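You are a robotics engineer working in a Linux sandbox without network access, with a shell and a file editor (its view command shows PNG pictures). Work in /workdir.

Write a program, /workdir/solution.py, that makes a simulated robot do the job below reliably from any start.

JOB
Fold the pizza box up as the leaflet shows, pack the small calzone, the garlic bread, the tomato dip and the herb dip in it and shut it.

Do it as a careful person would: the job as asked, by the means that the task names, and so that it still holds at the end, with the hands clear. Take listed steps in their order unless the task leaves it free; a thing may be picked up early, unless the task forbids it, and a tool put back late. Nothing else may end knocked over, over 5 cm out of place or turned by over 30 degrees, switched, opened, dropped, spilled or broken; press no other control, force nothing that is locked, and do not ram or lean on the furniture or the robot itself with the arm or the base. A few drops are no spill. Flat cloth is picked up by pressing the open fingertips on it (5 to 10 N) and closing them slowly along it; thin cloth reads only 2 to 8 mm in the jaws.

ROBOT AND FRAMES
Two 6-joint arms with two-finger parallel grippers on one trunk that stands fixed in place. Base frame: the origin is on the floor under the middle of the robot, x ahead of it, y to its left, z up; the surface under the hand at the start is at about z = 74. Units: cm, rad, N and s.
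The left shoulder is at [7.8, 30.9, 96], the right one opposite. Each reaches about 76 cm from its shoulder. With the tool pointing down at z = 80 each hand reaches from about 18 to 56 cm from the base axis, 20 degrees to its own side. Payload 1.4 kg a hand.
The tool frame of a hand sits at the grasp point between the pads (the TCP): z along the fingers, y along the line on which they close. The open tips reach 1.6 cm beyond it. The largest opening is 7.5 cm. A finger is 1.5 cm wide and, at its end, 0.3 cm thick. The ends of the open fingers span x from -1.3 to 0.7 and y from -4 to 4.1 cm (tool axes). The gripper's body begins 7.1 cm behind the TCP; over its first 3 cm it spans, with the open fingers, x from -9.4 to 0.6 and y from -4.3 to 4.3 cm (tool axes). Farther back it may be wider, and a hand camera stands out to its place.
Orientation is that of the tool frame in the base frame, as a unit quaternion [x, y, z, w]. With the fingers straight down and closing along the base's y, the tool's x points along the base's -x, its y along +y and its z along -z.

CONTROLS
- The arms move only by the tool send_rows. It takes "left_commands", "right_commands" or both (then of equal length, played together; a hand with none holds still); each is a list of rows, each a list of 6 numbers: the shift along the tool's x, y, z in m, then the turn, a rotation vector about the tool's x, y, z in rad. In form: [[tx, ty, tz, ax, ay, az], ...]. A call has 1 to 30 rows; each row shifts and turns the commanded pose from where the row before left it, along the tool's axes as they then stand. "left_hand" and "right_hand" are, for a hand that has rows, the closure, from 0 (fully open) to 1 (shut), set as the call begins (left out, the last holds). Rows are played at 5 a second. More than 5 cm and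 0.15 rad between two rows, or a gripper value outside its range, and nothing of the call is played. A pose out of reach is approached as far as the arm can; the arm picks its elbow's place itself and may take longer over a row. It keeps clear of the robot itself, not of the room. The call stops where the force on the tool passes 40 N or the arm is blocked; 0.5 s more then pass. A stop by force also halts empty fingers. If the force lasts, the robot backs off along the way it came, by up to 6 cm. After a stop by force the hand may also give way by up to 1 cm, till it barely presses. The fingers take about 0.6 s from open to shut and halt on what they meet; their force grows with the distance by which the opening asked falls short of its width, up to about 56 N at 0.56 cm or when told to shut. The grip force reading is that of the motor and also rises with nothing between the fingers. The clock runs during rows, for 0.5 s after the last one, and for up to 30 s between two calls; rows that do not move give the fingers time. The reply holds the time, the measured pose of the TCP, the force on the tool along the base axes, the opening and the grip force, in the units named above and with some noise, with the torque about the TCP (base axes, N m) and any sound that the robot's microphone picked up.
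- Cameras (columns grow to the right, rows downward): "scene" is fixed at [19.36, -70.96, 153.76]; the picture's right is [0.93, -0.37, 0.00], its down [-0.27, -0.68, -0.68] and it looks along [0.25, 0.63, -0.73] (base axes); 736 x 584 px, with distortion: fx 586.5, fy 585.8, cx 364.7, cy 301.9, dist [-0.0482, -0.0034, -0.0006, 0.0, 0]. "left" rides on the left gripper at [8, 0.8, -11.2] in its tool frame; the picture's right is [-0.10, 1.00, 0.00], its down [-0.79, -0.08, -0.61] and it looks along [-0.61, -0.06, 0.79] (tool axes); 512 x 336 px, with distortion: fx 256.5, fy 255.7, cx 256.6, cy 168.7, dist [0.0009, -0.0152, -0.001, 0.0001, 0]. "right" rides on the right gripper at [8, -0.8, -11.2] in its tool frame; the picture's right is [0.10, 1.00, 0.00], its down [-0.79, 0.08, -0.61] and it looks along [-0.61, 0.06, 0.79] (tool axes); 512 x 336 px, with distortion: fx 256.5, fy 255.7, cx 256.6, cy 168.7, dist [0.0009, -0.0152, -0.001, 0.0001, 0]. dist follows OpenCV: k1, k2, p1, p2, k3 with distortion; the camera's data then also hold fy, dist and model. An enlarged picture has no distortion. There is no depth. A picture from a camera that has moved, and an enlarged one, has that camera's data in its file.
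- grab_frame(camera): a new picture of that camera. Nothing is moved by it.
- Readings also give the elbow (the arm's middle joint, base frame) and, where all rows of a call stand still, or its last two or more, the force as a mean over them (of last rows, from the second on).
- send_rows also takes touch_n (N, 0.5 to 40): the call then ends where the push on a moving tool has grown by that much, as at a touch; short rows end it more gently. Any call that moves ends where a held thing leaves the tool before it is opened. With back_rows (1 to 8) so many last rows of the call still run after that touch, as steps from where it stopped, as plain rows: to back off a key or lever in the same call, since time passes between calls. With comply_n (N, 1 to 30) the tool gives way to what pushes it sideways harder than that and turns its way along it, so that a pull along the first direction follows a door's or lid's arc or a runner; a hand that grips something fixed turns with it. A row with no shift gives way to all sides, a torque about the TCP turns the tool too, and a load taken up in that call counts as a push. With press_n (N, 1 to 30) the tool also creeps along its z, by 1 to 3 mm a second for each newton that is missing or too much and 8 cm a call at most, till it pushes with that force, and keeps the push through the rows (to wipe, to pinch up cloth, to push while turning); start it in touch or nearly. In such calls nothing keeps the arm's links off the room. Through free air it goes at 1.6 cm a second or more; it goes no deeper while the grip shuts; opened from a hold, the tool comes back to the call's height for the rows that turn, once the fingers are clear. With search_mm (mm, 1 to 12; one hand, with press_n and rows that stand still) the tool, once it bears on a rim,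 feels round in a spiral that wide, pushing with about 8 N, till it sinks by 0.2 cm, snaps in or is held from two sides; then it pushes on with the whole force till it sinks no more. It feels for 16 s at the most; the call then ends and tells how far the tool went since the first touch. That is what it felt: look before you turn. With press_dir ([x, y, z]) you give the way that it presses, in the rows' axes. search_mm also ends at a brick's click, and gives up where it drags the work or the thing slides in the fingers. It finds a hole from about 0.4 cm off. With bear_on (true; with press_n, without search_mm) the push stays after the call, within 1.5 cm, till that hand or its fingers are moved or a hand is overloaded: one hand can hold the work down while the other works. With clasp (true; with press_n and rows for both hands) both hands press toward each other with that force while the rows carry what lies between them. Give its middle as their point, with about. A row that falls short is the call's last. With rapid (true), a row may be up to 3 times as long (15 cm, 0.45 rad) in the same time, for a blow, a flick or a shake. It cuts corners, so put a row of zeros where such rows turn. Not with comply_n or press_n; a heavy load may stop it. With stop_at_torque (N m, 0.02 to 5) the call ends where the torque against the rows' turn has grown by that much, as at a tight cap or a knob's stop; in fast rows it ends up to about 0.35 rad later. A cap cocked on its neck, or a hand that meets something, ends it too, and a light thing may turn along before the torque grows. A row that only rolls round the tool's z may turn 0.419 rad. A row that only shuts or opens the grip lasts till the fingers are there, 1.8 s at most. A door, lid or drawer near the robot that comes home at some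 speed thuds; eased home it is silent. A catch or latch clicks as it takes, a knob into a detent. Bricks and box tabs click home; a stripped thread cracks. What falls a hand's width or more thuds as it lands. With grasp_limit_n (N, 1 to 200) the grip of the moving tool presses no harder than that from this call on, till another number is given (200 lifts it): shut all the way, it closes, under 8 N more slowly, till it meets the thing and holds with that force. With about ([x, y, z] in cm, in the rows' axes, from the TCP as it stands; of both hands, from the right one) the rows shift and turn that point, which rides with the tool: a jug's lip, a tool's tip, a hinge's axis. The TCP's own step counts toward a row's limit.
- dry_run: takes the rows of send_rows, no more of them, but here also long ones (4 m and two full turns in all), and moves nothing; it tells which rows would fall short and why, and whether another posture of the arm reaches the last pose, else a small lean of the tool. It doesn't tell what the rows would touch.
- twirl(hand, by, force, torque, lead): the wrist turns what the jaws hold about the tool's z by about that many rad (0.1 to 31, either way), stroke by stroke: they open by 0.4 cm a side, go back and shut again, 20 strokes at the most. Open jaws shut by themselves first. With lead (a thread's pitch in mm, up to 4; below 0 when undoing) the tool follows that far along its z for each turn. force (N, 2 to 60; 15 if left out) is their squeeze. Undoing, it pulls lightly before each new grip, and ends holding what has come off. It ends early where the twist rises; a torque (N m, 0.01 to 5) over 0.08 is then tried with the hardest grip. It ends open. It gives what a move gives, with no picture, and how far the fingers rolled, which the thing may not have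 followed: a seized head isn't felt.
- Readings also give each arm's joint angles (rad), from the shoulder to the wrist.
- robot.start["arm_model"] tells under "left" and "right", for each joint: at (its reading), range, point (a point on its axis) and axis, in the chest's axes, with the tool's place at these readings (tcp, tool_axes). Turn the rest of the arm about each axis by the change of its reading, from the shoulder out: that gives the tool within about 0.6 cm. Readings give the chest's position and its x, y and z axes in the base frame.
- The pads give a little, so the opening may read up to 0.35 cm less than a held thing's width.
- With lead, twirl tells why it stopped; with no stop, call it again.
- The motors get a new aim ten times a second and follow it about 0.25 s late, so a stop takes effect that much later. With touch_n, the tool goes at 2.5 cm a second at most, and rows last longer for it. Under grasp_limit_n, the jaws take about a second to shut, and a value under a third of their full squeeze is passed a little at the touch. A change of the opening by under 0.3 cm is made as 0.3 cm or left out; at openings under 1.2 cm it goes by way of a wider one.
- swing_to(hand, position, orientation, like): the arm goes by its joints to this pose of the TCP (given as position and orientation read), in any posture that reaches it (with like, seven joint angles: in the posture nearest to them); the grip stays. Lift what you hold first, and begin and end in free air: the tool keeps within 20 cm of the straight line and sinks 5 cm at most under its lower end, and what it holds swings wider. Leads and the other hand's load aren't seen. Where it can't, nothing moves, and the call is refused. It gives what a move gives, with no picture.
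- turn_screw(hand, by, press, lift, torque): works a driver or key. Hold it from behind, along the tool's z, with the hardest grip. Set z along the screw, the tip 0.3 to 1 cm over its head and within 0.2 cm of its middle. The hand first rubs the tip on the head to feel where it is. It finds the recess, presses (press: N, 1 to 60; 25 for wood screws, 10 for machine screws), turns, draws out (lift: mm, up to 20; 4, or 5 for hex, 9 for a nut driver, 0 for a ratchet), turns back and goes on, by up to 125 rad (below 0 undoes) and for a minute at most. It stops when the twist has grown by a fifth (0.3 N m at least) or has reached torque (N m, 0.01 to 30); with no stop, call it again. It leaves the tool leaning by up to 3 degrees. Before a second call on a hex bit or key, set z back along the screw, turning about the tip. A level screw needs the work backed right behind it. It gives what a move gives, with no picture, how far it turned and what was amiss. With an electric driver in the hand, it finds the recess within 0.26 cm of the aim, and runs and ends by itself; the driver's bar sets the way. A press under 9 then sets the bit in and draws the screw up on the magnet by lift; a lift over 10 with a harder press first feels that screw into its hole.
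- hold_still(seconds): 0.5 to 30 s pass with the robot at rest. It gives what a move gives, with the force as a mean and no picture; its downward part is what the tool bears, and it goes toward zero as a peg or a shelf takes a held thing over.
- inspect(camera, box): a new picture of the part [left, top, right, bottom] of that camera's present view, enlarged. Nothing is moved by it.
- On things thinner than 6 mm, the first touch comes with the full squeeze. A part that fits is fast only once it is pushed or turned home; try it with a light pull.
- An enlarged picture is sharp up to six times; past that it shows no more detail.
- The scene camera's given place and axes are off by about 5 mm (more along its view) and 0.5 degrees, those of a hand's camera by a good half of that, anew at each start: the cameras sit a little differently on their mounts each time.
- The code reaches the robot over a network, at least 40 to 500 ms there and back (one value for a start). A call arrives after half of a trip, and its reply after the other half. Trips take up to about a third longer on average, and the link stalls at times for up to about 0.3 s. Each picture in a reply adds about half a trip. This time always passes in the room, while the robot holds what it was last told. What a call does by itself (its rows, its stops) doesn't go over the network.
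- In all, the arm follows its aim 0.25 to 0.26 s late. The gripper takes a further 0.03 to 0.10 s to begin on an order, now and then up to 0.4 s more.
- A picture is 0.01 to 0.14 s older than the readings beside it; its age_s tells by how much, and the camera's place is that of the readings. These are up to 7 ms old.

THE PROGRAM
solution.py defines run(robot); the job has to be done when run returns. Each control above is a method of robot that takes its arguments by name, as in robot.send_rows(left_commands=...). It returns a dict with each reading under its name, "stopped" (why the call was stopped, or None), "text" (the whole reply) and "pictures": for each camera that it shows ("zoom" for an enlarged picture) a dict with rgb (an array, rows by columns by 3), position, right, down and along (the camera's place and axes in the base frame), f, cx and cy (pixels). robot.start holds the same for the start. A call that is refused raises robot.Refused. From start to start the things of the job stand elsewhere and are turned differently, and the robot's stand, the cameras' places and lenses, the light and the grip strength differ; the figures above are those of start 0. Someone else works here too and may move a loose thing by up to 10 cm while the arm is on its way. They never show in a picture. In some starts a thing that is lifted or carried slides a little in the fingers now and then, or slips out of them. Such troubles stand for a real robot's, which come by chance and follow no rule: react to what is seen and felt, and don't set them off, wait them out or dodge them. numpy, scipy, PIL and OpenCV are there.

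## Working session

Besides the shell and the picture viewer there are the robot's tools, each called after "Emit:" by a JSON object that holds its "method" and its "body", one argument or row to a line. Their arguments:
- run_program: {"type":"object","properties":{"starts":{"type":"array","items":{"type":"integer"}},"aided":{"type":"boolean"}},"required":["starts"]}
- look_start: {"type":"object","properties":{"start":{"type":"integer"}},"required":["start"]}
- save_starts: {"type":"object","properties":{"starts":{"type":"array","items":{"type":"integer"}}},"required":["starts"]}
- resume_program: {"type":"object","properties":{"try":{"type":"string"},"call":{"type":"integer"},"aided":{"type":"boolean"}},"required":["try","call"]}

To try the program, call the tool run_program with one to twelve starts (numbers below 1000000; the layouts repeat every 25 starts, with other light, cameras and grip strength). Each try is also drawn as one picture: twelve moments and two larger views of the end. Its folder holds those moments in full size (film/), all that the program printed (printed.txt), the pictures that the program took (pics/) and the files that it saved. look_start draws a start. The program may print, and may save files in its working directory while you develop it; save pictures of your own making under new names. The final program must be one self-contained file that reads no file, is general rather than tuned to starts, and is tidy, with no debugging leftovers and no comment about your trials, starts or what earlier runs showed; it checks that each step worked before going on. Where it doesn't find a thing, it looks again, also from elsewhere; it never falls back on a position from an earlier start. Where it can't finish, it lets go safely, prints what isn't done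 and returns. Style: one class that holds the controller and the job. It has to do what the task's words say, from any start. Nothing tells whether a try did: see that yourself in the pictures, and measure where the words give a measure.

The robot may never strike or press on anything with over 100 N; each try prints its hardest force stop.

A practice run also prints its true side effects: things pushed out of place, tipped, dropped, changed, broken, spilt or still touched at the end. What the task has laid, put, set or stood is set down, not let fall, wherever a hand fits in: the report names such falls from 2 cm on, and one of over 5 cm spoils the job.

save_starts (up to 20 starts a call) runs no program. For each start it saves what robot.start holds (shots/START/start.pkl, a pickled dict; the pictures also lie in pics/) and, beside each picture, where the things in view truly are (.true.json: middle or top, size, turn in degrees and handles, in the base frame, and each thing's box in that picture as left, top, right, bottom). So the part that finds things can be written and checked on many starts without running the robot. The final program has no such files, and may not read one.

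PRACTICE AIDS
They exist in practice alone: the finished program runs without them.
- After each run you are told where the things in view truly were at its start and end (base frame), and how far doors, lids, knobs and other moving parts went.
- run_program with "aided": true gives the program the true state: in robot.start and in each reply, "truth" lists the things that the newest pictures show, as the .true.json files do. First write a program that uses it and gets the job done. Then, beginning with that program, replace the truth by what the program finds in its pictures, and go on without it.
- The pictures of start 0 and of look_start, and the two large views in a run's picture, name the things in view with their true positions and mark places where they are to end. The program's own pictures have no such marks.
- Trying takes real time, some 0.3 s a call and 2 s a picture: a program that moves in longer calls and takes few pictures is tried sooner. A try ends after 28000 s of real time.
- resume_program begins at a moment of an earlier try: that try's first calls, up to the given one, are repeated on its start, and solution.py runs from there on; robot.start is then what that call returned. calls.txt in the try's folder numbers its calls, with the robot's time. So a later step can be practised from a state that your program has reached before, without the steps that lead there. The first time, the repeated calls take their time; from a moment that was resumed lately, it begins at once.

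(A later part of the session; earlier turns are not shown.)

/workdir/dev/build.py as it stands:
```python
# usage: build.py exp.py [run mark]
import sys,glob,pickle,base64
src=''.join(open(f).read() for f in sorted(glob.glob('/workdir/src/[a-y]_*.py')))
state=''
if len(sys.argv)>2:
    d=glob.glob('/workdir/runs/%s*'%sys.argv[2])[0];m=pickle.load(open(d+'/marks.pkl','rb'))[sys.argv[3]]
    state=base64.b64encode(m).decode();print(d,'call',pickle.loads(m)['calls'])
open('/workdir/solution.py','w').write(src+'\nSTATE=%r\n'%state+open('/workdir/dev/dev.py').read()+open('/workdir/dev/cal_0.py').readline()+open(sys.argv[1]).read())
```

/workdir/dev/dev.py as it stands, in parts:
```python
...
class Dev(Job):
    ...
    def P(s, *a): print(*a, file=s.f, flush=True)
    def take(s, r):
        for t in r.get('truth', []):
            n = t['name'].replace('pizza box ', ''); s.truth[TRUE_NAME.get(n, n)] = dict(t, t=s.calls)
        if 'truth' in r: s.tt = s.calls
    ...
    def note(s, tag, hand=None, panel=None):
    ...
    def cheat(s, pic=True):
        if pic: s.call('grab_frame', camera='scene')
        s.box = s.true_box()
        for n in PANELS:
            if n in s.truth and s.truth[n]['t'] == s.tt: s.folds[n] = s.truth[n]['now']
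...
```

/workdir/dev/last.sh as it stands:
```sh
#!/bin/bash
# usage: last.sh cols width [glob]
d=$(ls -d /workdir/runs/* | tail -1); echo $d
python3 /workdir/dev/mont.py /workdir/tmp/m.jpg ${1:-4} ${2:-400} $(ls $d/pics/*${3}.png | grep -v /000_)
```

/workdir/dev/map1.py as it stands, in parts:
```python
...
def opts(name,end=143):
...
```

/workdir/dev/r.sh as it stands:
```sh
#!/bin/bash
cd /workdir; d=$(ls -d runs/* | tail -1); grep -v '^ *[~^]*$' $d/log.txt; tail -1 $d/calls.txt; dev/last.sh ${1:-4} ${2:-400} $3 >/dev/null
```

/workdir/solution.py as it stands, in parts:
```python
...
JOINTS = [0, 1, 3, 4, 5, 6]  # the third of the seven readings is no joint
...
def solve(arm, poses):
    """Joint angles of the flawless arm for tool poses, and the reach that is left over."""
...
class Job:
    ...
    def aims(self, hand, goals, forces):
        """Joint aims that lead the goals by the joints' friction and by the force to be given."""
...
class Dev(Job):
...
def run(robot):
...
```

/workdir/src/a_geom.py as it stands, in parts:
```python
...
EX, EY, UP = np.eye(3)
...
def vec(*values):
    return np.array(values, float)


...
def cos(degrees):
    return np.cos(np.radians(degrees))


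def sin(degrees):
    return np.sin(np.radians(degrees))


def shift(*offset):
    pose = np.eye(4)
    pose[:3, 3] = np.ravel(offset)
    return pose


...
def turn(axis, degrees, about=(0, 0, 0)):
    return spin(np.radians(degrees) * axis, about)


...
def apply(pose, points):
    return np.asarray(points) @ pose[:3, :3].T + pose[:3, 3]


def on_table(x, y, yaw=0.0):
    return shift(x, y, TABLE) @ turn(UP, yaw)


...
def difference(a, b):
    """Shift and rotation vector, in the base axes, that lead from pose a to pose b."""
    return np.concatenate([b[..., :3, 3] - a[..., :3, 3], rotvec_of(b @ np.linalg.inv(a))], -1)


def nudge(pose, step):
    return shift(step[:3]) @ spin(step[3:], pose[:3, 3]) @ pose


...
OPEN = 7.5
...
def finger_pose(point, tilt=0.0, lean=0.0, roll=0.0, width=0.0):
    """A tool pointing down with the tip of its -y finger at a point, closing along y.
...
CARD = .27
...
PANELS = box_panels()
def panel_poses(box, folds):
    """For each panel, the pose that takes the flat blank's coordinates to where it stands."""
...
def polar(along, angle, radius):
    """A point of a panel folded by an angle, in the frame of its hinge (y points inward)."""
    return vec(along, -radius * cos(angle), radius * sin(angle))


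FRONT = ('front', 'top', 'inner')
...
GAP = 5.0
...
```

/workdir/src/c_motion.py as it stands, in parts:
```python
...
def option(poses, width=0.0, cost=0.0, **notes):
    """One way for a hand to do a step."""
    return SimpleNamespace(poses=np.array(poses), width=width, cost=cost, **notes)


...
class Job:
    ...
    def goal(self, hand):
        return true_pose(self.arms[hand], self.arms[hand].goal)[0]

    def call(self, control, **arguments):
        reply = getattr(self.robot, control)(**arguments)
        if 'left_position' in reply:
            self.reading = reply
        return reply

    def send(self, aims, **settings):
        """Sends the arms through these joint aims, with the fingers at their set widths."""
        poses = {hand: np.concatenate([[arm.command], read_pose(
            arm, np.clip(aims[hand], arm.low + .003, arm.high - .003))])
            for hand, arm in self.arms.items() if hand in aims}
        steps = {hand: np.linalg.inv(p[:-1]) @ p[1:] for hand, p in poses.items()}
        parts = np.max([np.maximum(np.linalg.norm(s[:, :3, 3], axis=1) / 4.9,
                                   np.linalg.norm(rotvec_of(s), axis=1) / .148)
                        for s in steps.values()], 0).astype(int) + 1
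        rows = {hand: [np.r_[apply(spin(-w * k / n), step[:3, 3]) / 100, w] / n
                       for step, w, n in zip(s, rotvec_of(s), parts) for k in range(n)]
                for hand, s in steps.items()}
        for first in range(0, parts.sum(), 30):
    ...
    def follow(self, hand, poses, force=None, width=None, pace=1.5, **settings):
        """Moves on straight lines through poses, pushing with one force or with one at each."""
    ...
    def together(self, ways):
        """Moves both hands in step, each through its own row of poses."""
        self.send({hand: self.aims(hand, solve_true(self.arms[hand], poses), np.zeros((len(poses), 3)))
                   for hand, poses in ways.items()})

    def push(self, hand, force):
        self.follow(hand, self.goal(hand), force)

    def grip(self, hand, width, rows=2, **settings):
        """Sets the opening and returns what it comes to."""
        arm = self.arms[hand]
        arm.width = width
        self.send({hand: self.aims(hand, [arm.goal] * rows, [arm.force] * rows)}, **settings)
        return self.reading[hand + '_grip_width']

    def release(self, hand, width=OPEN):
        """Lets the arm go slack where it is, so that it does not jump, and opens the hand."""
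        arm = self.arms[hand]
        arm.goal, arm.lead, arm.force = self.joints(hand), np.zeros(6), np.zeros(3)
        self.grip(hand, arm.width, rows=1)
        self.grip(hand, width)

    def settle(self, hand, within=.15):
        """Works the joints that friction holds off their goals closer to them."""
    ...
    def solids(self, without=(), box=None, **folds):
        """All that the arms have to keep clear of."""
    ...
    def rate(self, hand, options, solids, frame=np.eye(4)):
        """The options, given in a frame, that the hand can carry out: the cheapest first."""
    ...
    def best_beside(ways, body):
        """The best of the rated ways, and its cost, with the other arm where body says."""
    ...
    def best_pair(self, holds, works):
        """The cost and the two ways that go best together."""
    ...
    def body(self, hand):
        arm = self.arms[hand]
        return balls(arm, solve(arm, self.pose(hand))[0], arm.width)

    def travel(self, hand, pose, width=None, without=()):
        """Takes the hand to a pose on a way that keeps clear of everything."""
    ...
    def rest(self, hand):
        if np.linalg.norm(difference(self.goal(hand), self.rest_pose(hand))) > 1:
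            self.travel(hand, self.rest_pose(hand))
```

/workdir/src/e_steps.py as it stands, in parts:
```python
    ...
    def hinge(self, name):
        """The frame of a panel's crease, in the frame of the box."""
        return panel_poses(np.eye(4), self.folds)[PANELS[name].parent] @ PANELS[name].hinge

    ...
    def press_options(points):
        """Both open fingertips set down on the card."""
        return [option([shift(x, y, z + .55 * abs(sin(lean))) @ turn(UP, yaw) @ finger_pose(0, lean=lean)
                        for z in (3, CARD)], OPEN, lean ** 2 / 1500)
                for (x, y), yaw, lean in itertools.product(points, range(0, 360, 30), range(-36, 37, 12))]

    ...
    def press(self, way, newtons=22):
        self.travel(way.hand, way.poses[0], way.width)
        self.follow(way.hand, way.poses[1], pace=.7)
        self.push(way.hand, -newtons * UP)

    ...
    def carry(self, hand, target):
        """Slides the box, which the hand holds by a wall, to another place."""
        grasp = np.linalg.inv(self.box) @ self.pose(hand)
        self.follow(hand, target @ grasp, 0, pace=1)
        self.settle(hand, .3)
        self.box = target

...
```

```bash
cd /workdir
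cat > dev/x9.py <<'E'
LID = ('back', 'lid', 'flap', 'left wing', 'right wing')
def lift(s):
    s.rest('right'); s.cheat()
    hold = s.rate('right', s.press_options([(0, 0)]), s.solids(), s.box)[0]
    s.press(hold); s.cheat()
    hand = 'left'; H = s.hinge('back'); L = 28.4; opts = []
    for along, lean, roll in itertools.product((-5,), range(-20, 21, 10), (0, 180)):
        low = .55 * abs(sin(lean)) * UP; outside = vec(along, -L - .6, 0) + low
        way = [outside + 5 * UP, outside] + [polar(along, a, L) + low for a in (0, 5, 10, 16)]
        poses = [finger_pose(p, 15, lean, roll, GAP) for p in way]
        poses += [finger_pose(polar(along, a, r), t, lean, roll, GAP) for a, r, t in ((25, L - .5, 22), (35, L - 1.5, 30), (50, L - 3, 35), (70, L - 4, 30), (85, L - 4, 25))]
        opts.append(option(H @ poses, GAP, lean ** 2 / 300))
    ways = s.rate(hand, opts, s.solids(LID), s.box); cost, w = s.best_beside(ways, s.body('right')); s.P(len(ways), cost, w.poses[1][:3, 3])
    inward = -s.box[:3, 1]; over, planted, at_edge = w.poses[:3]
    s.travel(hand, over, GAP); s.follow(hand, shift(0, 0, .9) @ planted); s.settle(hand)
    for loosening in (True, False):
        s.follow(hand, planted, -3 * UP, pace=.3)
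        s.follow(hand, at_edge, 5 * inward - 3 * UP, pace=.15)
        if loosening:
            s.follow(hand, [shift(0, 0, z) @ at_edge for z in (1.6, .6)], 5 * inward, pace=.5)
            s.follow(hand, shift(0, 0, .6) @ planted, 0, pace=.3)
    s.follow(hand, w.poses[3:6], 5 * inward, pace=.8); s.call('grab_frame', camera=hand); s.note('lifted', hand)
    for k in range(6, 11):
        s.follow(hand, w.poses[k], (2 if k < 8 else 0) * inward); s.call('grab_frame', camera='scene'); s.note('up', hand)
STEPS = [lift]
E
python3 dev/build.py dev/x9.py 050 seat3
```

```text
/workdir/runs/050_start0 call 578
```

Emit:
{"method": "resume_program", "body": {
  "try": "050_start0",
  "call": 578,
  "aided": true
}}

```text
start 0: the program ran to its end; ended at 622 s after 50 calls; force stops 0; side effects: pz box is still touched; picture: runs/051_start0/film.png
truly, at the start (base frame, cm): pizza box middle [47.5, -14.2, 74.1], turned -1.0 degrees; small calzone middle [54.0, 33.8, 76.5], turned 142.0 degrees; pizza box inside top [47.5, -14.0, 74.3], turned -1.0 degrees; garlic bread middle [43.7, 42.0, 76.2], turned 142.0 degrees; tomato dip middle [33.7, -41.8, 75.5], turned -107.0 degrees; herb dip middle [56.1, -43.2, 75.5], turned 125.0 degrees; serving board middle [49.4, 37.6, 74.5], turned 52.0 degrees; pizza box left side middle [35.4, -13.9, 74.1], turned to 0.0 degrees (shut 90.0, open 0.0); pizza box left front ear middle [35.1, -26.7, 74.1], turned to -0.0 degrees (shut 90.0, open 0.0); pizza box left back ear middle [35.7, -1.3, 74.1], turned to 0.0 degrees (shut 90.0, open 0.0); pizza box lid flap middle [48.4, 22.2, 74.1], turned to 0.0 degrees (shut 90.0, open 0.0); pizza box front wall middle [47.2, -26.8, 74.1], turned to -0.0 degrees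 (shut 90.0, open 0.0); pizza box back wall middle [47.8, -1.6, 74.1], turned to -0.0 degrees (shut 90.0, open 0.0); pizza box wall top middle [47.1, -29.6, 74.1], turned to -0.0 degrees (shut 90.0, open 0.0); pizza box inner wall middle [47.1, -32.4, 74.1], turned to 0.0 degrees (shut 90.0, open 0.0); pizza box left lid wing middle [37.0, 11.1, 74.1], turned to 0.0 degrees (shut 90.0, open 0.0)
truly, at the end (base frame, cm): pizza box middle [39.5, -4.5, 74.1], turned 19.0 degrees; small calzone middle [54.0, 33.8, 76.5], turned 142.0 degrees; pizza box inside top [39.5, -4.3, 74.3], turned 19.0 degrees; garlic bread middle [43.7, 42.0, 76.2], turned 142.0 degrees; tomato dip middle [33.7, -41.8, 75.5], turned -107.0 degrees; herb dip middle [56.1, -43.2, 75.5], turned 125.0 degrees; pizza box left side middle [30.4, -7.6, 76.6], turned to 89.1 degrees (shut 90.0, open 0.0); pizza box right side middle [48.7, -1.4, 76.6], turned to 89.1 degrees (shut 90.0, open 0.0); pizza box front wall middle [42.8, -14.2, 76.6], turned to 89.4 degrees (shut 90.0, open 0.0); pizza box wall top middle [42.7, -13.8, 79.1], turned to 88.2 degrees (shut 90.0, open 0.0); pizza box back wall middle [35.5, 7.4, 74.2], turned to 0.0 degrees (shut 90.0, open 0.0); pizza box left back ear middle [29.3, 3.5, 76.6], turned to 68.0 degrees (shut 90.0, open 0.0); pizza box right back ear middle [42.8, 7.9, 76.6], turned to 70.9 degrees (shut 90.0, open 0.0); pizza box lid middle [31.6, 18.9, 74.2], turned to -0.1 degrees (shut 90.0, open 0.0); pizza box left lid wing middle [20.9, 15.6, 74.2], turned to 1.2 degrees (shut 90.0, open 0.0); pizza box right lid wing middle [42.0, 22.8, 74.2], turned to 1.2 degrees (shut 90.0, open 0.0)
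truly, parts that move: pizza box left side turns from 90 (shut) to 0 (open) degrees: 0 at the start, 0 to 89.1 on the way, 89.1 at the end; pizza box left front ear turns from 90 (shut) to 0 (open) degrees: -0 at the start, -0 to -0 on the way, -0 at the end; pizza box left back ear turns from 90 (shut) to 0 (open) degrees: 0 at the start, 0 to 68.1 on the way, 68 at the end; pizza box lid flap turns from 90 (shut) to 0 (open) degrees: 0 at the start, 0 to 0 on the way, 0 at the end; pizza box front wall turns from 90 (shut) to 0 (open) degrees: -0 at the start, -0 to 89.9 on the way, 89.4 at the end; pizza box back wall turns from 90 (shut) to 0 (open) degrees: -0 at the start, -0.3 to -0 on the way, 0 at the end; pizza box wall top turns from 90 (shut) to 0 (open) degrees: -0 at the start, -0 to 88.2 on the way, 88.2 at the end; pizza box inner wall turns from 90 (shut) to 0 (open) degrees: 0 at the start, 0 to 109.2 on the way, 91 at the end
```

```bash
cd /workdir && dev/r.sh 4 400
```

```text
2 1.3778171943690563 [32.2  32.29 76.33]
lifted l [ 5.2 33.1 9.3] e [ 0.2 -1.9 0.7] F [ 0. 2. -1.] w4.99 pb=[39.5, -4.5, 74.1]/19/0 ls=89 lfe=90 lbe=68 fr=89 to=88 in=91 lw=1 rfe=90 rs=89 rbe=71 rw=1
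up l [ 5.1 32.3 13.3] e [ 0.1 -0.8 0.5] F [ 2. -1. -1.] w4.99
up l [ 5. 29.4 17.2] e [-0. -0.7 0.4] F [ 0. -1. -1.] w4.99
up l [ 5. 24.5 21.2] e [-0. 0.1 0.2] F [ 1. 1. -2.] w4.99
up l [ 5.1 16.5 24.1] e [ 0.1 0.1 -0.3] F [-2. 1. -1.] w4.99
up l [ 5. 10.3 25.1] e [ 0. 0.3 -0.4] F [-3. 2. -2.] w4.99
== lift: call 628, 622 s
628 622.2 s grab_frame
```

```bash
cd /workdir
cat dev/off.py; cat > dev/x9.py <<'E'
LID = ('back', 'lid', 'flap', 'left wing', 'right wing')
def tipped(s, name, angle):
    hinge = PANELS[name].hinge
    move = turn(hinge[:3, 0], -angle, 10 * np.sign(angle) * hinge[:3, 1])
    poses = panel_poses(move, s.folds)
    lowest = min(apply(poses[n], p.corners)[:, 2].min() for n, p in PANELS.items() if n != name)
    return shift(0, 0, max(0, CARD / 2 - lowest)) @ move
def crease_options(s, name, places, lift, drop, end):
    hinge, length = s.hinge(name), PANELS[name].length
    up, down = [np.linalg.inv(hinge) @ tipped(s, name, a) @ hinge for a in (lift, -drop)]
    edge = apply(up, polar(0, 0, length)); options = []
    for along, tilt, lean, roll in itertools.product(places, range(0, 41, 10), range(-30, 31, 15), (0, 180)):
        askew = 90 - tilt - lift
        if askew < 50:
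            around = shift(0, 3 * sin(tilt), -3 * cos(tilt)) @ finger_pose(edge + along * EX, tilt, lean, roll, 2.6 * sin(askew) / cos(askew))
            held = finger_pose(vec(along, 0, length - 2.4), 0, lean, roll)
            away = shift(0, 0, -4.5 / cos(lean)); free = turn(EX, 90 - max(.6 * end, 90 - tilt)) @ held
            options.append(option(hinge @ [around @ away, around, turn(EX, tilt) @ held, down @ turn(EX, 90 - end) @ held, free, free @ away], 4., (askew / 35) ** 2 + (lean / 40) ** 2 + (drop / 30) ** 2, tilt=tilt, lean=lean, along=along, lift=lift, drop=drop, held=held))
    return options
def crease(s, name, places, end, hold):
    hand, other = 'left', 'right'; grasp = np.linalg.inv(s.box) @ s.goal(other); best = (np.inf,)
    for lift, drop in itertools.product((12, 20) if name == 'flap' else (20, 30, 40), (0,) if name == 'flap' else (0, 15, 30, 45)):
        h = s.rate(other, [option([tipped(s, name, a) @ grasp for a in (lift, 0, -drop)])], s.solids(PANELS), s.box)
        best = min(best, s.best_pair(h, s.rate(hand, crease_options(s, name, places, lift, drop, end), s.solids(PANELS), s.box)), key=lambda b: b[0])
    cost, h, w = best; s.P('---', name, cost, h.cost, w.lift, w.drop, w.tilt, w.lean, w.along)
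    H = s.hinge(name); shares = np.linspace(0, 1, 12)
    def place(tip, angle): return s.box @ tipped(s, name, tip) @ H @ turn(EX, 90 - angle) @ w.held
    tips = s.box @ np.array([tipped(s, name, w.lift * k) for k in shares])
    s.together({other: tips @ grasp}); s.settle(other, .3); s.note('tipped', other, name)
    box, s.box = s.box, tips[-1]
    s.travel(hand, w.poses[0], OPEN); s.box = box
    s.follow(hand, w.poses[1]); s.settle(hand, .3); s.call('grab_frame', camera=hand); s.note('around', hand, name)
    s.P('expected z', apply(tips[-1], PANELS[name].corners).mean(0)[2] - 74)
    s.grip(hand, 0, rows=3, grasp_limit_n=200); s.note('shut', hand, name)
    way = [place(w.lift * k, 90 - w.tilt - w.lift * k) for k in shares]
    step = difference(way[-1], w.poses[1])
    s.together({other: tips[::-1] @ grasp, hand: [nudge(p, step * k ** 4) for p, k in zip(way, shares)][::-1]}); s.note('down', hand, name)
    ways = {other: np.array([s.box @ tipped(s, name, -w.drop * k) @ grasp for k in shares]), hand: np.array([place(-w.drop * k, (90 - w.tilt) * (1 - k) + end * k) for k in shares])}
    s.together(ways); s.settle(hand, .3); s.call('hold_still', seconds=hold); s.call('grab_frame', camera='scene'); s.note('over', hand, name)
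    s.together({k: v[::-1][:-1] for k, v in ways.items()} if w.drop else {other: ways[other][:1]})
    s.follow(hand, w.poses[4]); s.release(hand); s.follow(hand, w.poses[5]); s.call('grab_frame', camera=hand); s.note('free', hand, name)
    s.folds[name] = s.truth[name]['now']; s.rest(hand)
def handle(s):
    s.rest('right'); s.cheat()
    H = s.box @ s.hinge('front'); free = s.solids(FRONT + ('left front ear', 'right front ear'))
    w = s.rate('right', [option([H @ finger_pose(vec(0, .35, z), 0, lean, roll) for z in (7, 1.5)], 3, lean ** 2 / 200) for roll in (0, 180) for lean in range(-20, 21, 10)], free)[0]
    s.travel('right', w.poses[0], 4); s.follow('right', w.poses[1]); s.settle('right'); s.grip('right', 0, 3, grasp_limit_n=200)
    s.carry('right', on_table(40, -11, 0)); s.cheat(); s.note('carried', 'right')
def flap(s): crease(s, 'flap', (-4, 0, 4), 112, 8)
def wing1(s): crease(s, 'right wing', (-3, 0, 3), 146, 15)
def wing2(s): crease(s, 'left wing', (-3, 0, 3), 146, 15)
STEPS = [handle, wing1, wing2, flap]
E
python3 dev/build.py dev/x9.py 050 seat3
```

```text
import glob,pickle,time,sys
exec(''.join(open(f).read() for f in sorted(glob.glob('/workdir/src/[a-y]_*.py'))))
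np.set_printoptions(precision=1,suppress=True,linewidth=200)
def job(n=0): return Job(SimpleNamespace(start=pickle.load(open(f'/workdir/shots/{n}/start.pkl','rb'))))
/workdir/runs/050_start0 call 578
```

Emit:
{"method": "resume_program", "body": {
  "try": "050_start0",
  "call": 578,
  "aided": true
}}

```text
start 0: the program ran to its end; ended at 592 s after 21 calls; force stops 0; side effects: pz box front is still touched; pz box inner is still touched; picture: runs/052_start0/film.png
truly, at the start (base frame, cm): pizza box middle [47.5, -14.2, 74.1], turned -1.0 degrees; small calzone middle [54.0, 33.8, 76.5], turned 142.0 degrees; pizza box inside top [47.5, -14.0, 74.3], turned -1.0 degrees; garlic bread middle [43.7, 42.0, 76.2], turned 142.0 degrees; tomato dip middle [33.7, -41.8, 75.5], turned -107.0 degrees; herb dip middle [56.1, -43.2, 75.5], turned 125.0 degrees; serving board middle [49.4, 37.6, 74.5], turned 52.0 degrees; pizza box left side middle [35.4, -13.9, 74.1], turned to 0.0 degrees (shut 90.0, open 0.0); pizza box left front ear middle [35.1, -26.7, 74.1], turned to -0.0 degrees (shut 90.0, open 0.0); pizza box left back ear middle [35.7, -1.3, 74.1], turned to 0.0 degrees (shut 90.0, open 0.0); pizza box lid flap middle [48.4, 22.2, 74.1], turned to 0.0 degrees (shut 90.0, open 0.0); pizza box front wall middle [47.2, -26.8, 74.1], turned to -0.0 degrees (shut 90.0, open 0.0); pizza box back wall middle [47.8, -1.6, 74.1], turned to -0.0 degrees (shut 90.0, open 0.0); pizza box wall top middle [47.1, -29.6, 74.1], turned to -0.0 degrees (shut 90.0, open 0.0); pizza box inner wall middle [47.1, -32.4, 74.1], turned to 0.0 degrees (shut 90.0, open 0.0); pizza box left lid wing middle [37.0, 11.1, 74.1], turned to 0.0 degrees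 (shut 90.0, open 0.0)
truly, at the end (base frame, cm): pizza box middle [39.6, -10.8, 74.2], turned 1.0 degrees; small calzone middle [54.0, 33.8, 76.5], turned 142.0 degrees; pizza box inside top [39.6, -10.6, 74.3], turned 1.0 degrees; garlic bread middle [43.7, 42.0, 76.2], turned 142.0 degrees; tomato dip middle [33.7, -41.8, 75.5], turned -107.0 degrees; herb dip middle [56.1, -43.2, 75.5], turned 125.0 degrees; pizza box inner wall middle [39.8, -20.3, 76.7], turned to 92.1 degrees (shut 90.0, open 0.0); pizza box front wall middle [39.8, -20.9, 76.6], turned to 89.6 degrees (shut 90.0, open 0.0); pizza box wall top middle [39.8, -20.6, 79.1], turned to 88.5 degrees (shut 90.0, open 0.0); pizza box right front ear middle [46.6, -20.5, 76.6], turned to 89.6 degrees (shut 90.0, open 0.0); pizza box left side middle [30.0, -10.9, 76.6], turned to 89.1 degrees (shut 90.0, open 0.0); pizza box right side middle [49.3, -10.6, 76.6], turned to 89.1 degrees (shut 90.0, open 0.0); pizza box left back ear middle [32.4, 0.0, 76.6], turned to 68.0 degrees (shut 90.0, open 0.0); pizza box right back ear middle [46.6, 0.1, 76.6], turned to 70.9 degrees (shut 90.0, open 0.0); pizza box back wall middle [39.5, 1.9, 74.2], turned to -0.0 degrees (shut 90.0, open 0.0); pizza box lid flap middle [39.1, 25.6, 74.2], turned to 0.0 degrees (shut 90.0, open 0.0)
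truly, parts that move: pizza box left side turns from 90 (shut) to 0 (open) degrees: 0 at the start, 0 to 89.1 on the way, 89.1 at the end; pizza box left front ear turns from 90 (shut) to 0 (open) degrees: -0 at the start, -0 to -0 on the way, -0 at the end; pizza box left back ear turns from 90 (shut) to 0 (open) degrees: 0 at the start, 0 to 68 on the way, 68 at the end; pizza box lid flap turns from 90 (shut) to 0 (open) degrees: 0 at the start, 0 to 0 on the way, 0 at the end; pizza box front wall turns from 90 (shut) to 0 (open) degrees: -0 at the start, -0 to 89.6 on the way, 89.6 at the end; pizza box back wall turns from 90 (shut) to 0 (open) degrees: -0 at the start, -0 to -0 on the way, -0 at the end; pizza box wall top turns from 90 (shut) to 0 (open) degrees: -0 at the start, -0 to 88.5 on the way, 88.5 at the end; pizza box inner wall turns from 90 (shut) to 0 (open) degrees: 0 at the start, 0 to 92.1 on the way, 92.1 at the end
```

```bash
cd /workdir && dev/r.sh 4 400
```

```text
carried r [-0.2 -9.9 1.5] e [-0.1 0.1 0.1] F [ 2. 1. -0.] w0.86 pb=[39.6, -10.8, 74.2]/1/0 ls=89 lfe=90 lbe=68 fr=90 to=89 in=92 lw=1 rfe=90 rs=89 rbe=71 rw=1
== handle: call 598, 592 s
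Traceback (most recent call last):
  File "solution.py", line 943, in run
    if step.__name__ not in s.done: step(s); s.mark(step.__name__)
  File "solution.py", line 998, in wing1
    def wing1(s): crease(s, 'right wing', (-3, 0, 3), 146, 15)
  File "solution.py", line 973, in crease
    cost, h, w = best; s.P('---', name, cost, h.cost, w.lift, w.drop, w.tilt, w.lean, w.along)
ValueError: not enough values to unpack (expected 3, got 1)
end
599 592.1 s grab_frame
```

```bash
cd /workdir && cat > dev/dry.py <<'E'
# kinematic dry run of the built solution.py (no physics)
import os,pickle,sys
exec(open('/workdir/solution.py').read())
os.chdir('/workdir/tmp')
def send(s,aims,**k):
    for h in aims:
        q=np.zeros(7); q[JOINTS]=s.arms[h].goal; s.reading[h+'_joint angles']=q; s.reading[h+'_grip_width']=max(.27,s.arms[h].width)
        s.reading['time_s']+=(.2*len(aims[h])+.9)/len(aims)
Dev.send=send; Dev.call=lambda s,*a,**k:{}; Dev.note=lambda s,*a,**k:None; Dev.P=lambda s,*a:print(*a)
_c=Dev.cheat; Dev.cheat=lambda s,pic=True: _c(s,False) if s.box is None else None
R=SimpleNamespace(start=pickle.load(open('/workdir/shots/0/start.pkl','rb')))
if __name__=='__main__' and len(sys.argv)<2: run(R)
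E
cat > tmp/t.py <<'E'
import sys; sys.argv.append('x'); exec(open('/workdir/dev/dry.py').read())
s=Dev(R); s.folds.update({'front':90,'top':90,'inner':90}); handle(s)
grasp = np.linalg.inv(s.box) @ s.goal('right')
for name in ('right wing','left wing','flap'):
  for lift,drop in ((20,0),(40,0),(20,30),(40,30),(20,45)):
    h = s.rate('right', [option([tipped(s, name, a) @ grasp for a in (lift, 0, -drop)])], s.solids(PANELS), s.box)
    o=crease_options(s, name, (-3,0,3), lift, drop, 146 if name!='flap' else 112)
    w=s.rate('left', o, s.solids(PANELS), s.box)
    print(name,lift,drop,[round(x.cost,1) for x in h],len(o),len(w),w and (round(w[0].cost,1),w[0].tilt,w[0].lean))
o=crease_options(s,'right wing',(0,),40,0,146)
for x in o:
    if x.lean==0 and x.tilt==10: print(solve(s.arms['left'],s.box@x.poses)[0].round(2))
E
python3 tmp/t.py
```

```text
right wing 20 0 [np.float64(0.0)] 60 0 []
right wing 40 0 [np.float64(3.0)] 120 0 []
right wing 20 30 [] 60 0 []
right wing 40 30 [] 120 0 []
right wing 20 45 [] 60 0 []
left wing 20 0 [np.float64(2.6)] 60 0 []
left wing 40 0 [] 120 0 []
left wing 20 30 [np.float64(2.6)] 60 0 []
left wing 40 30 [] 120 31 (np.float64(1.7), 20, 0)
left wing 20 45 [] 60 0 []
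flap 20 0 [np.float64(0.0)] 60 15 (np.float64(0.9), 40, 15)
flap 40 0 [np.float64(0.0)] 120 17 (np.float64(0.3), 40, 15)
flap 20 30 [] 60 15 (np.float64(1.9), 40, 15)
flap 40 30 [] 120 17 (np.float64(1.3), 40, 15)
flap 20 45 [] 60 15 (np.float64(3.1), 40, 15)
[[ 0.23  0.85  0.78  1.68  1.53  1.8 ]
 [ 0.23  0.78  1.07  1.46  1.53  1.8 ]
 [ 0.22  1.06  1.07  1.19  1.53  1.78]
 [ 0.37  0.78  2.52 -1.1   1.87  1.78]
 [ 0.23  0.9   1.35  0.92  1.56  1.8 ]
 [ 0.23  0.84  1.28  1.06  1.56  1.8 ]]
[[ 0.41  1.13  0.24  1.93  1.5  -1.17]
 [ 0.41  0.95  0.78  1.58  1.5  -1.16]
 [ 0.39  1.21  0.77  1.32  1.5  -1.19]
 [ 0.62  0.79  2.34 -0.87  2.07 -1.19]
 [ 0.41  1.02  1.13  1.03  1.55 -1.16]
 [ 0.41  0.97  1.05  1.17  1.55 -1.16]]
```

```bash
cd /workdir && python3 - <<'E'
s=open('/workdir/dev/x9.py').read()
s=s[:s.index('def flap(s)')]+'''
def wing_options(s, name):
    hinge = s.hinge(name); way = np.sign(hinge[0, 3]); options = []
    for lean in (90, 75, 60):
        held = finger_pose(vec(3.2 * way, 0, 2.0), 0, way * lean, 90 + 90 * way)
        turned = [turn(EX, 90 - a) @ held for a in (0, 50, 100, 146, 90)]; away = shift(0, 0, -5.5)
        options.append(option(hinge @ [turned[0] @ away, *turned, turned[-1] @ away], 1., (90 - lean) / 100, lean=lean))
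    return options
def wing(s, name, tips=(20, 28, 36, 44)):
    hand, other = 'left', 'right'; best = (np.inf,)
    for a in tips:
        h = s.rate(other, [option([tipped(s, 'flap', a) @ s.grasp], tip=a)], s.solids(PANELS), s.flat)
        best = min(best, s.best_pair(h, s.rate(hand, wing_options(s, name), s.solids(PANELS), s.flat @ tipped(s, 'flap', a))), key=lambda b: b[0])
    cost, h, w = best; s.P('---', name, cost, h.tip, w.lean)
    s.follow(other, [s.flat @ tipped(s, 'flap', a) @ s.grasp for a in np.linspace(s.tip, h.tip, 4)[1:]], -8 * UP, pace=1); s.settle(other, .3)
    s.tip = h.tip; s.box = s.flat @ tipped(s, 'flap', s.tip)
    s.travel(hand, w.poses[0], OPEN); s.call('grab_frame', camera=hand)
    off = s.truth[name]['pivot'] - (s.box @ s.hinge(name))[:3, 3]; s.P('off', off @ s.box[:3, :3]); off = shift(s.box[:3, 0] * (off @ s.box[:3, 0]))
    s.follow(hand, off @ w.poses[1]); s.settle(hand, .3); s.call('grab_frame', camera=hand); s.note('around', hand)
    s.grip(hand, 0, rows=3, grasp_limit_n=200); s.note('shut', hand)
    s.follow(hand, off @ w.poses[2:5]); s.settle(hand, .3); s.call('grab_frame', camera=hand); s.note('over', hand); s.call('hold_still', seconds=15)
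    s.follow(hand, off @ w.poses[5]); s.release(hand, 4); s.follow(hand, off @ w.poses[6]); s.call('grab_frame', camera=hand); s.note('free', hand)
    s.folds[name] = 85
def wing1(s):
    s.flat, s.tip, s.grasp = s.box, 0, np.linalg.inv(s.box) @ s.goal('right')
    wing(s, 'right wing')
def wing2(s): wing(s, 'left wing')
def flap(s):
    s.rest('left')
    s.follow('right', [s.flat @ tipped(s, 'flap', a) @ s.grasp for a in np.linspace(s.tip, 0, 4)[1:]], 0, pace=1); s.box = s.flat
    crease(s, 'flap', (-3, 0, 3), 112, 8)
STEPS = [handle, wing1, wing2, flap]
'''
open('/workdir/dev/x9.py','w').write(s)
E
python3 dev/build.py dev/x9.py 050 seat3
cat > tmp/t.py <<'E'
import sys; sys.argv.append('x'); exec(open('/workdir/dev/dry.py').read())
s=Dev(R); s.folds.update({'front':90,'top':90,'inner':90}); handle(s); s.things={}
grasp = np.linalg.inv(s.box) @ s.goal('right')
for n in ('right wing','left wing'): print(n,(np.linalg.inv(s.hinge(n))@wing_options(s,n)[0].poses[1])[:3,0], 'should be +y (toward hinge)')
for yaw in (0,10,20,30,40):
  print('yaw',yaw)
  for y in (-3,-9,-15):
    row=''
    for x in (32,36,40,44,48):
        B=on_table(x,y,yaw)
        for name in ('right wing','left wing'):
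            c=min(s.best_pair(s.rate('right', [option([tipped(s, 'flap', k) @ grasp for k in (0,a)])], s.solids(PANELS), B), s.rate('left', wing_options(s, name), s.solids(PANELS), B @ tipped(s, 'flap', a)))[0] for a in (20,28,36,44))
            row+='%4.1f '%c if c<20 else '  -  '
        c=min([w.cost for a in (12,20) for w in s.rate('left',crease_options(s,'flap',(-3,0,3),a,0,112),s.solids(PANELS),B)]+[99])
        row+=('%4.1f'%c if c<20 else '  - ')+' | '
    print('%4d'%y,row)
E
python3 tmp/t.py
```

```text
/workdir/runs/050_start0 call 578
right wing [ 0.  1. -0.] should be +y (toward hinge)
left wing [ 0.  1. -0.] should be +y (toward hinge)
yaw 0
  -3   -    -   1.4 |   -    -   0.9 |   -    -   0.9 |   -    -   0.9 |   -    -   0.9 | 
  -9   -    -   1.2 |   -    -   0.9 |   -    -   0.9 |   -    -   0.9 |   -    -   0.9 | 
 -15  2.8  1.4  0.7 |   -    -   0.7 |   -    -   0.7 |   -    -   0.8 |   -    -   0.9 | 
yaw 10
  -3   -   3.5  2.6 |   -   3.5  1.5 |   -    -   1.0 |   -    -   0.9 |   -    -   0.9 | 
  -9  1.0  0.6  2.4 |  1.8  1.3  1.1 |   -   2.1  0.7 |   -    -   0.7 |   -    -   0.7 | 
 -15  0.0  0.0  2.0 |  0.1  0.4  1.1 |  0.9  0.7  0.7 |  1.4  2.1  0.7 |  3.3   -   0.7 | 
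yaw 20
  -3  0.9  0.1   -  |  1.3  0.2   -  |  1.7  1.4  2.0 |  4.5  3.1  0.7 |   -    -   0.7 | 
  -9  0.0  0.1   -  |  0.0  0.0   -  |  0.1  0.3  1.6 |  1.4  1.2  0.7 |   -    -   0.7 | 
 -15  0.0   -    -  |  0.0  0.0   -  |  0.0  0.0  1.4 |  0.1  2.3  0.7 |   -    -   0.7 | 
yaw 30
  -3  0.1  2.1   -  |  0.0  0.1   -  |  1.2  1.3   -  |   -    -    -  |   -    -   1.6 | 
  -9  0.0  3.2   -  |  0.0  1.9   -  |  0.2  1.3   -  |  3.8   -    -  |   -    -   1.5 | 
 -15  0.0   -    -  |  0.2   -    -  |  0.4  2.7   -  |  3.0   -    -  |   -    -   1.6 | 
yaw 40
  -3  0.5   -    -  |  1.4   -    -  |   -    -    -  |   -    -    -  |   -    -    -  | 
  -9  0.0   -    -  |  0.9   -    -  |  3.7   -    -  |   -    -    -  |   -    -    -  | 
 -15  0.3   -    -  |  0.6   -    -  |  2.9   -    -  |   -    -    -  |   -    -    -  | 
```

```bash
cd /workdir && sed -i 's/on_table(40, -11, 0)/on_table(40, -12, 13)/' dev/x9.py && python3 - <<'E'
p='/workdir/dev/x9.py';s=open(p).read()
s=s.replace("    s.together({k: v[::-1][:-1]","    s.held = w.held; return\n    s.together({k: v[::-1][:-1]")
open(p,'w').write(s)
E
python3 dev/build.py dev/x9.py 050 seat3 && python3 dev/dry.py | tail -12
```

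```text
/workdir/runs/050_start0 call 578
== handle: call 578, 584 s
--- right wing 0.5027840439389916 44 90
off [ -1.55  -5.25 -30.04]
== wing1: call 578, 609 s
--- left wing 0.42313202690514473 36 75
off [ -1.38  -3.03 -24.2 ]
== wing2: call 578, 633 s
--- flap 0.7346938775510203 0.0 20 0 40 0 -3
expected z 16.088529585425817
== flap: call 578, 657 s
```

Emit:
{"method": "resume_program", "body": {
  "try": "050_start0",
  "call": 578,
  "aided": true
}}

```text
start 0: the program ran to its end; ended at 714 s after 112 calls; force stops 0; side effects: pz box front is still touched; pz box inner is still touched; pz box flap is still touched; picture: runs/053_start0/film.png
truly, at the start (base frame, cm): pizza box middle [47.5, -14.2, 74.1], turned -1.0 degrees; small calzone middle [54.0, 33.8, 76.5], turned 142.0 degrees; pizza box inside top [47.5, -14.0, 74.3], turned -1.0 degrees; garlic bread middle [43.7, 42.0, 76.2], turned 142.0 degrees; tomato dip middle [33.7, -41.8, 75.5], turned -107.0 degrees; herb dip middle [56.1, -43.2, 75.5], turned 125.0 degrees; serving board middle [49.4, 37.6, 74.5], turned 52.0 degrees; pizza box left side middle [35.4, -13.9, 74.1], turned to 0.0 degrees (shut 90.0, open 0.0); pizza box left front ear middle [35.1, -26.7, 74.1], turned to -0.0 degrees (shut 90.0, open 0.0); pizza box left back ear middle [35.7, -1.3, 74.1], turned to 0.0 degrees (shut 90.0, open 0.0); pizza box lid flap middle [48.4, 22.2, 74.1], turned to 0.0 degrees (shut 90.0, open 0.0); pizza box front wall middle [47.2, -26.8, 74.1], turned to -0.0 degrees (shut 90.0, open 0.0); pizza box back wall middle [47.8, -1.6, 74.1], turned to -0.0 degrees (shut 90.0, open 0.0); pizza box wall top middle [47.1, -29.6, 74.1], turned to -0.0 degrees (shut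 90.0, open 0.0); pizza box inner wall middle [47.1, -32.4, 74.1], turned to 0.0 degrees (shut 90.0, open 0.0); pizza box left lid wing middle [37.0, 11.1, 74.1], turned to 0.0 degrees (shut 90.0, open 0.0)
truly, at the end (base frame, cm): pizza box middle [39.8, -12.4, 74.1], turned 13.0 degrees; small calzone middle [54.0, 33.8, 76.5], turned 142.0 degrees; pizza box inside top [39.7, -12.3, 74.3], turned 13.0 degrees; garlic bread middle [43.7, 42.0, 76.2], turned 142.0 degrees; tomato dip middle [33.7, -41.8, 75.5], turned -107.0 degrees; herb dip middle [56.1, -43.2, 75.5], turned 125.0 degrees; pizza box inner wall middle [41.9, -21.7, 76.7], turned to 92.2 degrees (shut 90.0, open 0.0); pizza box front wall middle [42.0, -22.3, 76.6], turned to 90.1 degrees (shut 90.0, open 0.0); pizza box wall top middle [41.9, -22.0, 79.1], turned to 88.5 degrees (shut 90.0, open 0.0); pizza box lid flap middle [31.9, 22.4, 75.7], turned to 48.2 degrees (shut 90.0, open 0.0); pizza box right front ear middle [48.6, -20.5, 76.6], turned to 89.7 degrees (shut 90.0, open 0.0); pizza box lid middle [34.3, 11.7, 74.1], turned to -0.0 degrees (shut 90.0, open 0.0); pizza box left side middle [30.3, -14.6, 76.6], turned to 89.1 degrees (shut 90.0, open 0.0); pizza box right lid wing middle [43.5, 14.1, 76.1], turned to 82.1 degrees (shut 90.0, open 0.0); pizza box right side middle [49.2, -10.3, 76.6], turned to 89.1 degrees (shut 90.0, open 0.0); pizza box left lid wing middle [25.2, 9.9, 76.1], turned to 86.5 degrees (shut 90.0, open 0.0)
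truly, parts that move: pizza box left side turns from 90 (shut) to 0 (open) degrees: 0 at the start, 0 to 89.1 on the way, 89.1 at the end; pizza box left front ear turns from 90 (shut) to 0 (open) degrees: -0 at the start, -0 to -0 on the way, -0 at the end; pizza box left back ear turns from 90 (shut) to 0 (open) degrees: 0 at the start, 0 to 68 on the way, 67.9 at the end; pizza box lid flap turns from 90 (shut) to 0 (open) degrees: 0 at the start, -17.9 to 48.2 on the way, 48.2 at the end; pizza box front wall turns from 90 (shut) to 0 (open) degrees: -0 at the start, -0 to 90.1 on the way, 90.1 at the end; pizza box back wall turns from 90 (shut) to 0 (open) degrees: -0 at the start, -4.8 to 0.4 on the way, -2.5 at the end; pizza box wall top turns from 90 (shut) to 0 (open) degrees: -0 at the start, -0 to 88.8 on the way, 88.5 at the end; pizza box inner wall turns from 90 (shut) to 0 (open) degrees: 0 at the start, 0 to 92.4 on the way, 92.2 at the end
```

```bash
cd /workdir && dev/r.sh 4 400
```

```text
carried r [ -0.2 -10.1 1.5] e [-0.1 0.1 0.1] F [4. 0. 0.] w0.86 pb=[39.6, -11.7, 74.2]/14/0 ls=89 lfe=90 lbe=68 fr=90 to=89 in=92 lw=1 rfe=90 rs=89 rbe=71 rw=1
== handle: call 598, 592 s
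--- right wing 0.3445578563734023 44 90
off [-0.08 -1.97 -0.84]
around l [11.2 29.7 0.1] e [0. 0.2 0. ] F [ 1. -1. -0.] w7.49 pb=[40.4, -15.0, 81.1]/14/44 ba=-3 li=-2
shut l [11.1 29.7 0.3] e [0. 0.2 0.2] F [-1. -0. 1.] w0.20 li=0 rw=0
over l [ 7.5 29.7 0.7] e [ 0. 0.2 -0.6] F [5. 2. 3.] w0.31 pb=[40.4, -15.0, 81.2]/14/44 fl=-15 ba=-5 to=88 rw=137
free l [ 9.1 35.1 2.1] e [-0. 0.1 -0. ] F [ 1. -2. -1.] w4.02 pb=[40.5, -15.1, 81.2]/13/44 fl=-4 ba=-3 li=-1 rw=82
== wing1: call 635, 641 s
--- left wing 0.42930753957275736 36 75
travel miss left [-16. -28.   5.  -3.  -7.  -9.]
off [ 0.49 -1.93 -0.55]
around l [-10.7 29.2 -0.2] e [-0. -0.3 -0.3] F [-0. 0. -1.] w7.49 pb=[40.3, -14.1, 80.1]/13/36
shut l [-10.7 29.1 0.3] e [-0. -0.4 0.2] F [-1. -0. -1.] w0.23 pb=[40.3, -14.0, 80.0]/13/36 li=3
over l [-7. 29.5 1.3] e [ 0. -0. 0.1] F [ 1. -5. 1.] w0.23 pb=[40.2, -13.8, 80.1]/13/36 fl=-18 ba=-1 to=89 lw=144 li=-1
free l [-8.9 35. 3.6] e [-0.2 0.2 0. ] F [-1. -1. -2.] w4.02 pb=[40.2, -13.7, 80.1]/13/36 fl=-7 ba=-2 lw=87
== wing2: call 672, 690 s
--- flap 0.7346938775510203 0.0 20 0 40 0 -3
tipped r [ -0.4 -10.8 1.5] e [-0.3 -0.2 0. ] F [-1. 0. 2.] w0.86 z13.3 pb=[40.0, -12.8, 77.4]/13/19 fl=-6 to=88
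around l [ 2.8 33.1 14.8] e [-0.2 0. -0.2] F [ 2. 0. -1.] w7.49 z13.3
expected z 16.088529585425817
shut l [ 2.9 33.1 14.9] e [-0.1 0. -0.1] F [ 1. -0. -0.] w0.23 z14.4 pb=[40.0, -13.0, 77.4]/13/19 fl=35 li=0
down l [ 2.9 35.3 1.8] e [-0.1 -0.3 0.2] F [0. 2. 5.] w0.20 z1.7 pb=[39.8, -12.4, 74.1]/13/0 fl=48 to=89
                    for s in steps.values()], 0).astype(int) + 1
    return _wrapreduction(a, np.maximum, 'max', axis, None, out,
                          keepdims=keepdims, initial=initial, where=where)
    return ufunc.reduce(obj, axis, dtype, out, **passkwargs)
ValueError: setting an array element with a sequence. The requested array has an inhomogeneous shape after 1 dimensions. The detected shape was (2,) + inhomogeneous part.
end
690 713.9 s grab_frame
```

```bash
cd /workdir
python3 - <<'E'
p='src/c_motion.py';s=open(p).read()
s=s.replace('''        """Sends the arms through these joint aims, with the fingers at their set widths."""
''','''        """Sends the arms through these joint aims, with the fingers at their set widths."""
        count = np.arange(max(map(len, aims.values())))
        aims = {hand: rows.take(count, 0, mode='clip') for hand, rows in aims.items()}
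''');open(p,'w').write(s)
p='dev/x9.py';s=open(p).read()
s=s.replace("STEPS = [handle, wing1, wing2, flap]",'''
def chain(s, back, lid, flap):
    return panel_poses(s.box, {'back': back, 'lid': lid})['lid'] @ PANELS['flap'].hinge @ turn(EX, 90 - flap) @ s.held
def up1(s):
    s.follow('left', chain(s, 0, 0, 65))
    for b in (10, 20, 30, 40):
        s.follow('left', chain(s, b, b / 5, 60), s.box[:3, :3] @ vec(0, cos(1.2 * b), sin(1.2 * b)) * 8); s.call('grab_frame', camera='left'); s.note('up %d' % b, 'left')
STEPS = [handle, wing1, wing2, flap, up1]''').replace("s.follow('left', chain(s, 0, 0, 65))","s.follow('left', chain(s, 0, 0, 65)); s.push('right', -10 * UP - 7 * s.box[:3, 1])")
open(p,'w').write(s)
E
python3 dev/build.py dev/x9.py 053 wing2 && python3 dev/dry.py | tail -4
```

```text
/workdir/runs/053_start0 call 672
--- flap 0.7346938775510203 0.0 20 0 40 0 -3
expected z 16.088529585425817
== flap: call 672, 713 s
== up1: call 672, 727 s
```

Emit:
{"method": "resume_program", "body": {
  "try": "053_start0",
  "call": 672,
  "aided": true
}}

```text
start 0: the program ran to its end; ended at 746 s after 47 calls; force stops 0; side effects: pz box front is still touched; pz box inner is still touched; pz box flap is still touched; picture: runs/054_start0/film.png
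truly, at the start (base frame, cm): pizza box middle [47.5, -14.2, 74.1], turned -1.0 degrees; small calzone middle [54.0, 33.8, 76.5], turned 142.0 degrees; pizza box inside top [47.5, -14.0, 74.3], turned -1.0 degrees; garlic bread middle [43.7, 42.0, 76.2], turned 142.0 degrees; tomato dip middle [33.7, -41.8, 75.5], turned -107.0 degrees; herb dip middle [56.1, -43.2, 75.5], turned 125.0 degrees; serving board middle [49.4, 37.6, 74.5], turned 52.0 degrees; pizza box left side middle [35.4, -13.9, 74.1], turned to 0.0 degrees (shut 90.0, open 0.0); pizza box left front ear middle [35.1, -26.7, 74.1], turned to -0.0 degrees (shut 90.0, open 0.0); pizza box left back ear middle [35.7, -1.3, 74.1], turned to 0.0 degrees (shut 90.0, open 0.0); pizza box lid flap middle [48.4, 22.2, 74.1], turned to 0.0 degrees (shut 90.0, open 0.0); pizza box front wall middle [47.2, -26.8, 74.1], turned to -0.0 degrees (shut 90.0, open 0.0); pizza box back wall middle [47.8, -1.6, 74.1], turned to -0.0 degrees (shut 90.0, open 0.0); pizza box wall top middle [47.1, -29.6, 74.1], turned to -0.0 degrees (shut 90.0, open 0.0); pizza box inner wall middle [47.1, -32.4, 74.1], turned to 0.0 degrees (shut 90.0, open 0.0); pizza box left lid wing middle [37.0, 11.1, 74.1], turned to 0.0 degrees (shut 90.0, open 0.0)
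truly, at the end (base frame, cm): pizza box middle [39.8, -11.9, 74.8], turned 12.0 degrees; small calzone middle [54.0, 33.8, 76.5], turned 142.0 degrees; pizza box inside top [39.8, -11.8, 74.9], turned 12.0 degrees; garlic bread middle [43.7, 42.0, 76.2], turned 142.0 degrees; tomato dip middle [33.7, -41.8, 75.5], turned -107.0 degrees; herb dip middle [56.1, -43.2, 75.5], turned 125.0 degrees; pizza box front wall middle [41.9, -22.0, 76.6], turned to 90.5 degrees (shut 90.0, open 0.0); pizza box wall top middle [41.9, -21.8, 79.1], turned to 91.2 degrees (shut 90.0, open 0.0); pizza box lid flap middle [34.3, 14.5, 93.0], turned to 58.8 degrees (shut 90.0, open 0.0); pizza box lid middle [35.4, 8.9, 83.8], turned to 36.3 degrees (shut 90.0, open 0.0); pizza box right lid wing middle [45.0, 9.6, 85.3], turned to 82.1 degrees (shut 90.0, open 0.0); pizza box left side middle [30.4, -14.1, 77.2], turned to 89.2 degrees (shut 90.0, open 0.0); pizza box right side middle [49.3, -10.1, 77.2], turned to 89.3 degrees (shut 90.0, open 0.0); pizza box left back ear middle [30.7, -3.0, 77.9], turned to 69.0 degrees (shut 90.0, open 0.0); pizza box right back ear middle [44.6, -0.1, 77.9], turned to 70.9 degrees (shut 90.0, open 0.0); pizza box back wall middle [37.2, 0.4, 76.0], turned to 9.0 degrees (shut 90.0, open 0.0)
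truly, parts that move: pizza box left side turns from 90 (shut) to 0 (open) degrees: 0 at the start, 0 to 89.2 on the way, 89.2 at the end; pizza box left front ear turns from 90 (shut) to 0 (open) degrees: -0 at the start, -0 to -0 on the way, -0 at the end; pizza box left back ear turns from 90 (shut) to 0 (open) degrees: 0 at the start, 0 to 69 on the way, 69 at the end; pizza box lid flap turns from 90 (shut) to 0 (open) degrees: 0 at the start, -17.9 to 111.2 on the way, 58.8 at the end; pizza box front wall turns from 90 (shut) to 0 (open) degrees: -0 at the start, -0 to 90.5 on the way, 90.5 at the end; pizza box back wall turns from 90 (shut) to 0 (open) degrees: -0 at the start, -2.9 to 9 on the way, 9 at the end; pizza box wall top turns from 90 (shut) to 0 (open) degrees: -0 at the start, -0 to 91.2 on the way, 91.2 at the end; pizza box inner wall turns from 90 (shut) to 0 (open) degrees: 0 at the start, 0 to 92.5 on the way, 91.5 at the end
```

```bash
cd /workdir && dev/r.sh 4 400
```

```text
--- flap 0.7346938775510203 0.0 20 0 40 0 -3
tipped r [ -0.4 -10.9 1.5] e [-0.2 -0.2 0.1] F [-2. 1. 1.] w0.86 z13.4 pb=[40.0, -12.8, 77.4]/13/19 ls=89 lfe=90 lbe=68 fl=-6 fr=90 ba=-2 to=88 in=92 lw=87 li=-1 rfe=90 rs=89 rbe=71 rw=82
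around l [ 2.9 33. 14.8] e [-0.1 -0. -0.2] F [-0. 0. -2.] w7.49 z13.5
expected z 16.088529585425817
shut l [ 3.2 33. 15. ] e [ 0.2 -0.1 0. ] F [0. 1. 0.] w0.23 z14.5 pb=[40.1, -13.0, 77.4]/13/19 fl=35 in=93 li=0
down l [ 3.2 35.3 1.8] e [ 0.2 -0.2 0.3] F [2. 0. 5.] w0.20 z1.7 pb=[39.8, -12.5, 74.2]/13/0 fl=48 to=89 in=92
over l [ 3.1 33.7 2. ] e [ 0.1 -0. 0.2] F [ 0. -5. 10.] w0.23 z2.0 pb=[39.7, -11.8, 74.2]/12/0 fl=111 ba=0
== flap: call 703, 731 s
up 10 l [ 2.8 34.8 6.8] e [-0.2 0.4 0.1] F [-0. -6. 0.] w0.20 pb=[39.6, -12.0, 74.3]/13/1 fl=61 ba=6 li=4
up 20 l [ 2.8 33.2 11.4] e [-0.2 0.6 -0. ] F [-2. -5. 0.] w0.20 pb=[39.7, -12.0, 74.5]/13/2 fr=91 ba=9 to=90 li=12
up 30 l [ 3. 30.6 15.6] e [ 0. 0.8 -0.1] F [-3. -3. -4.] w0.20 pb=[39.7, -11.9, 74.7]/13/3 lbe=69 fl=62 to=91 li=23
up 40 l [ 3.4 26.9 19.2] e [ 0.4 0.6 -0.1] F [-4. 1. -4.] w0.20 pb=[39.8, -11.9, 74.8]/12/4 fl=59 li=36
== up1: call 719, 746 s
719 746.3 s grab_frame
```

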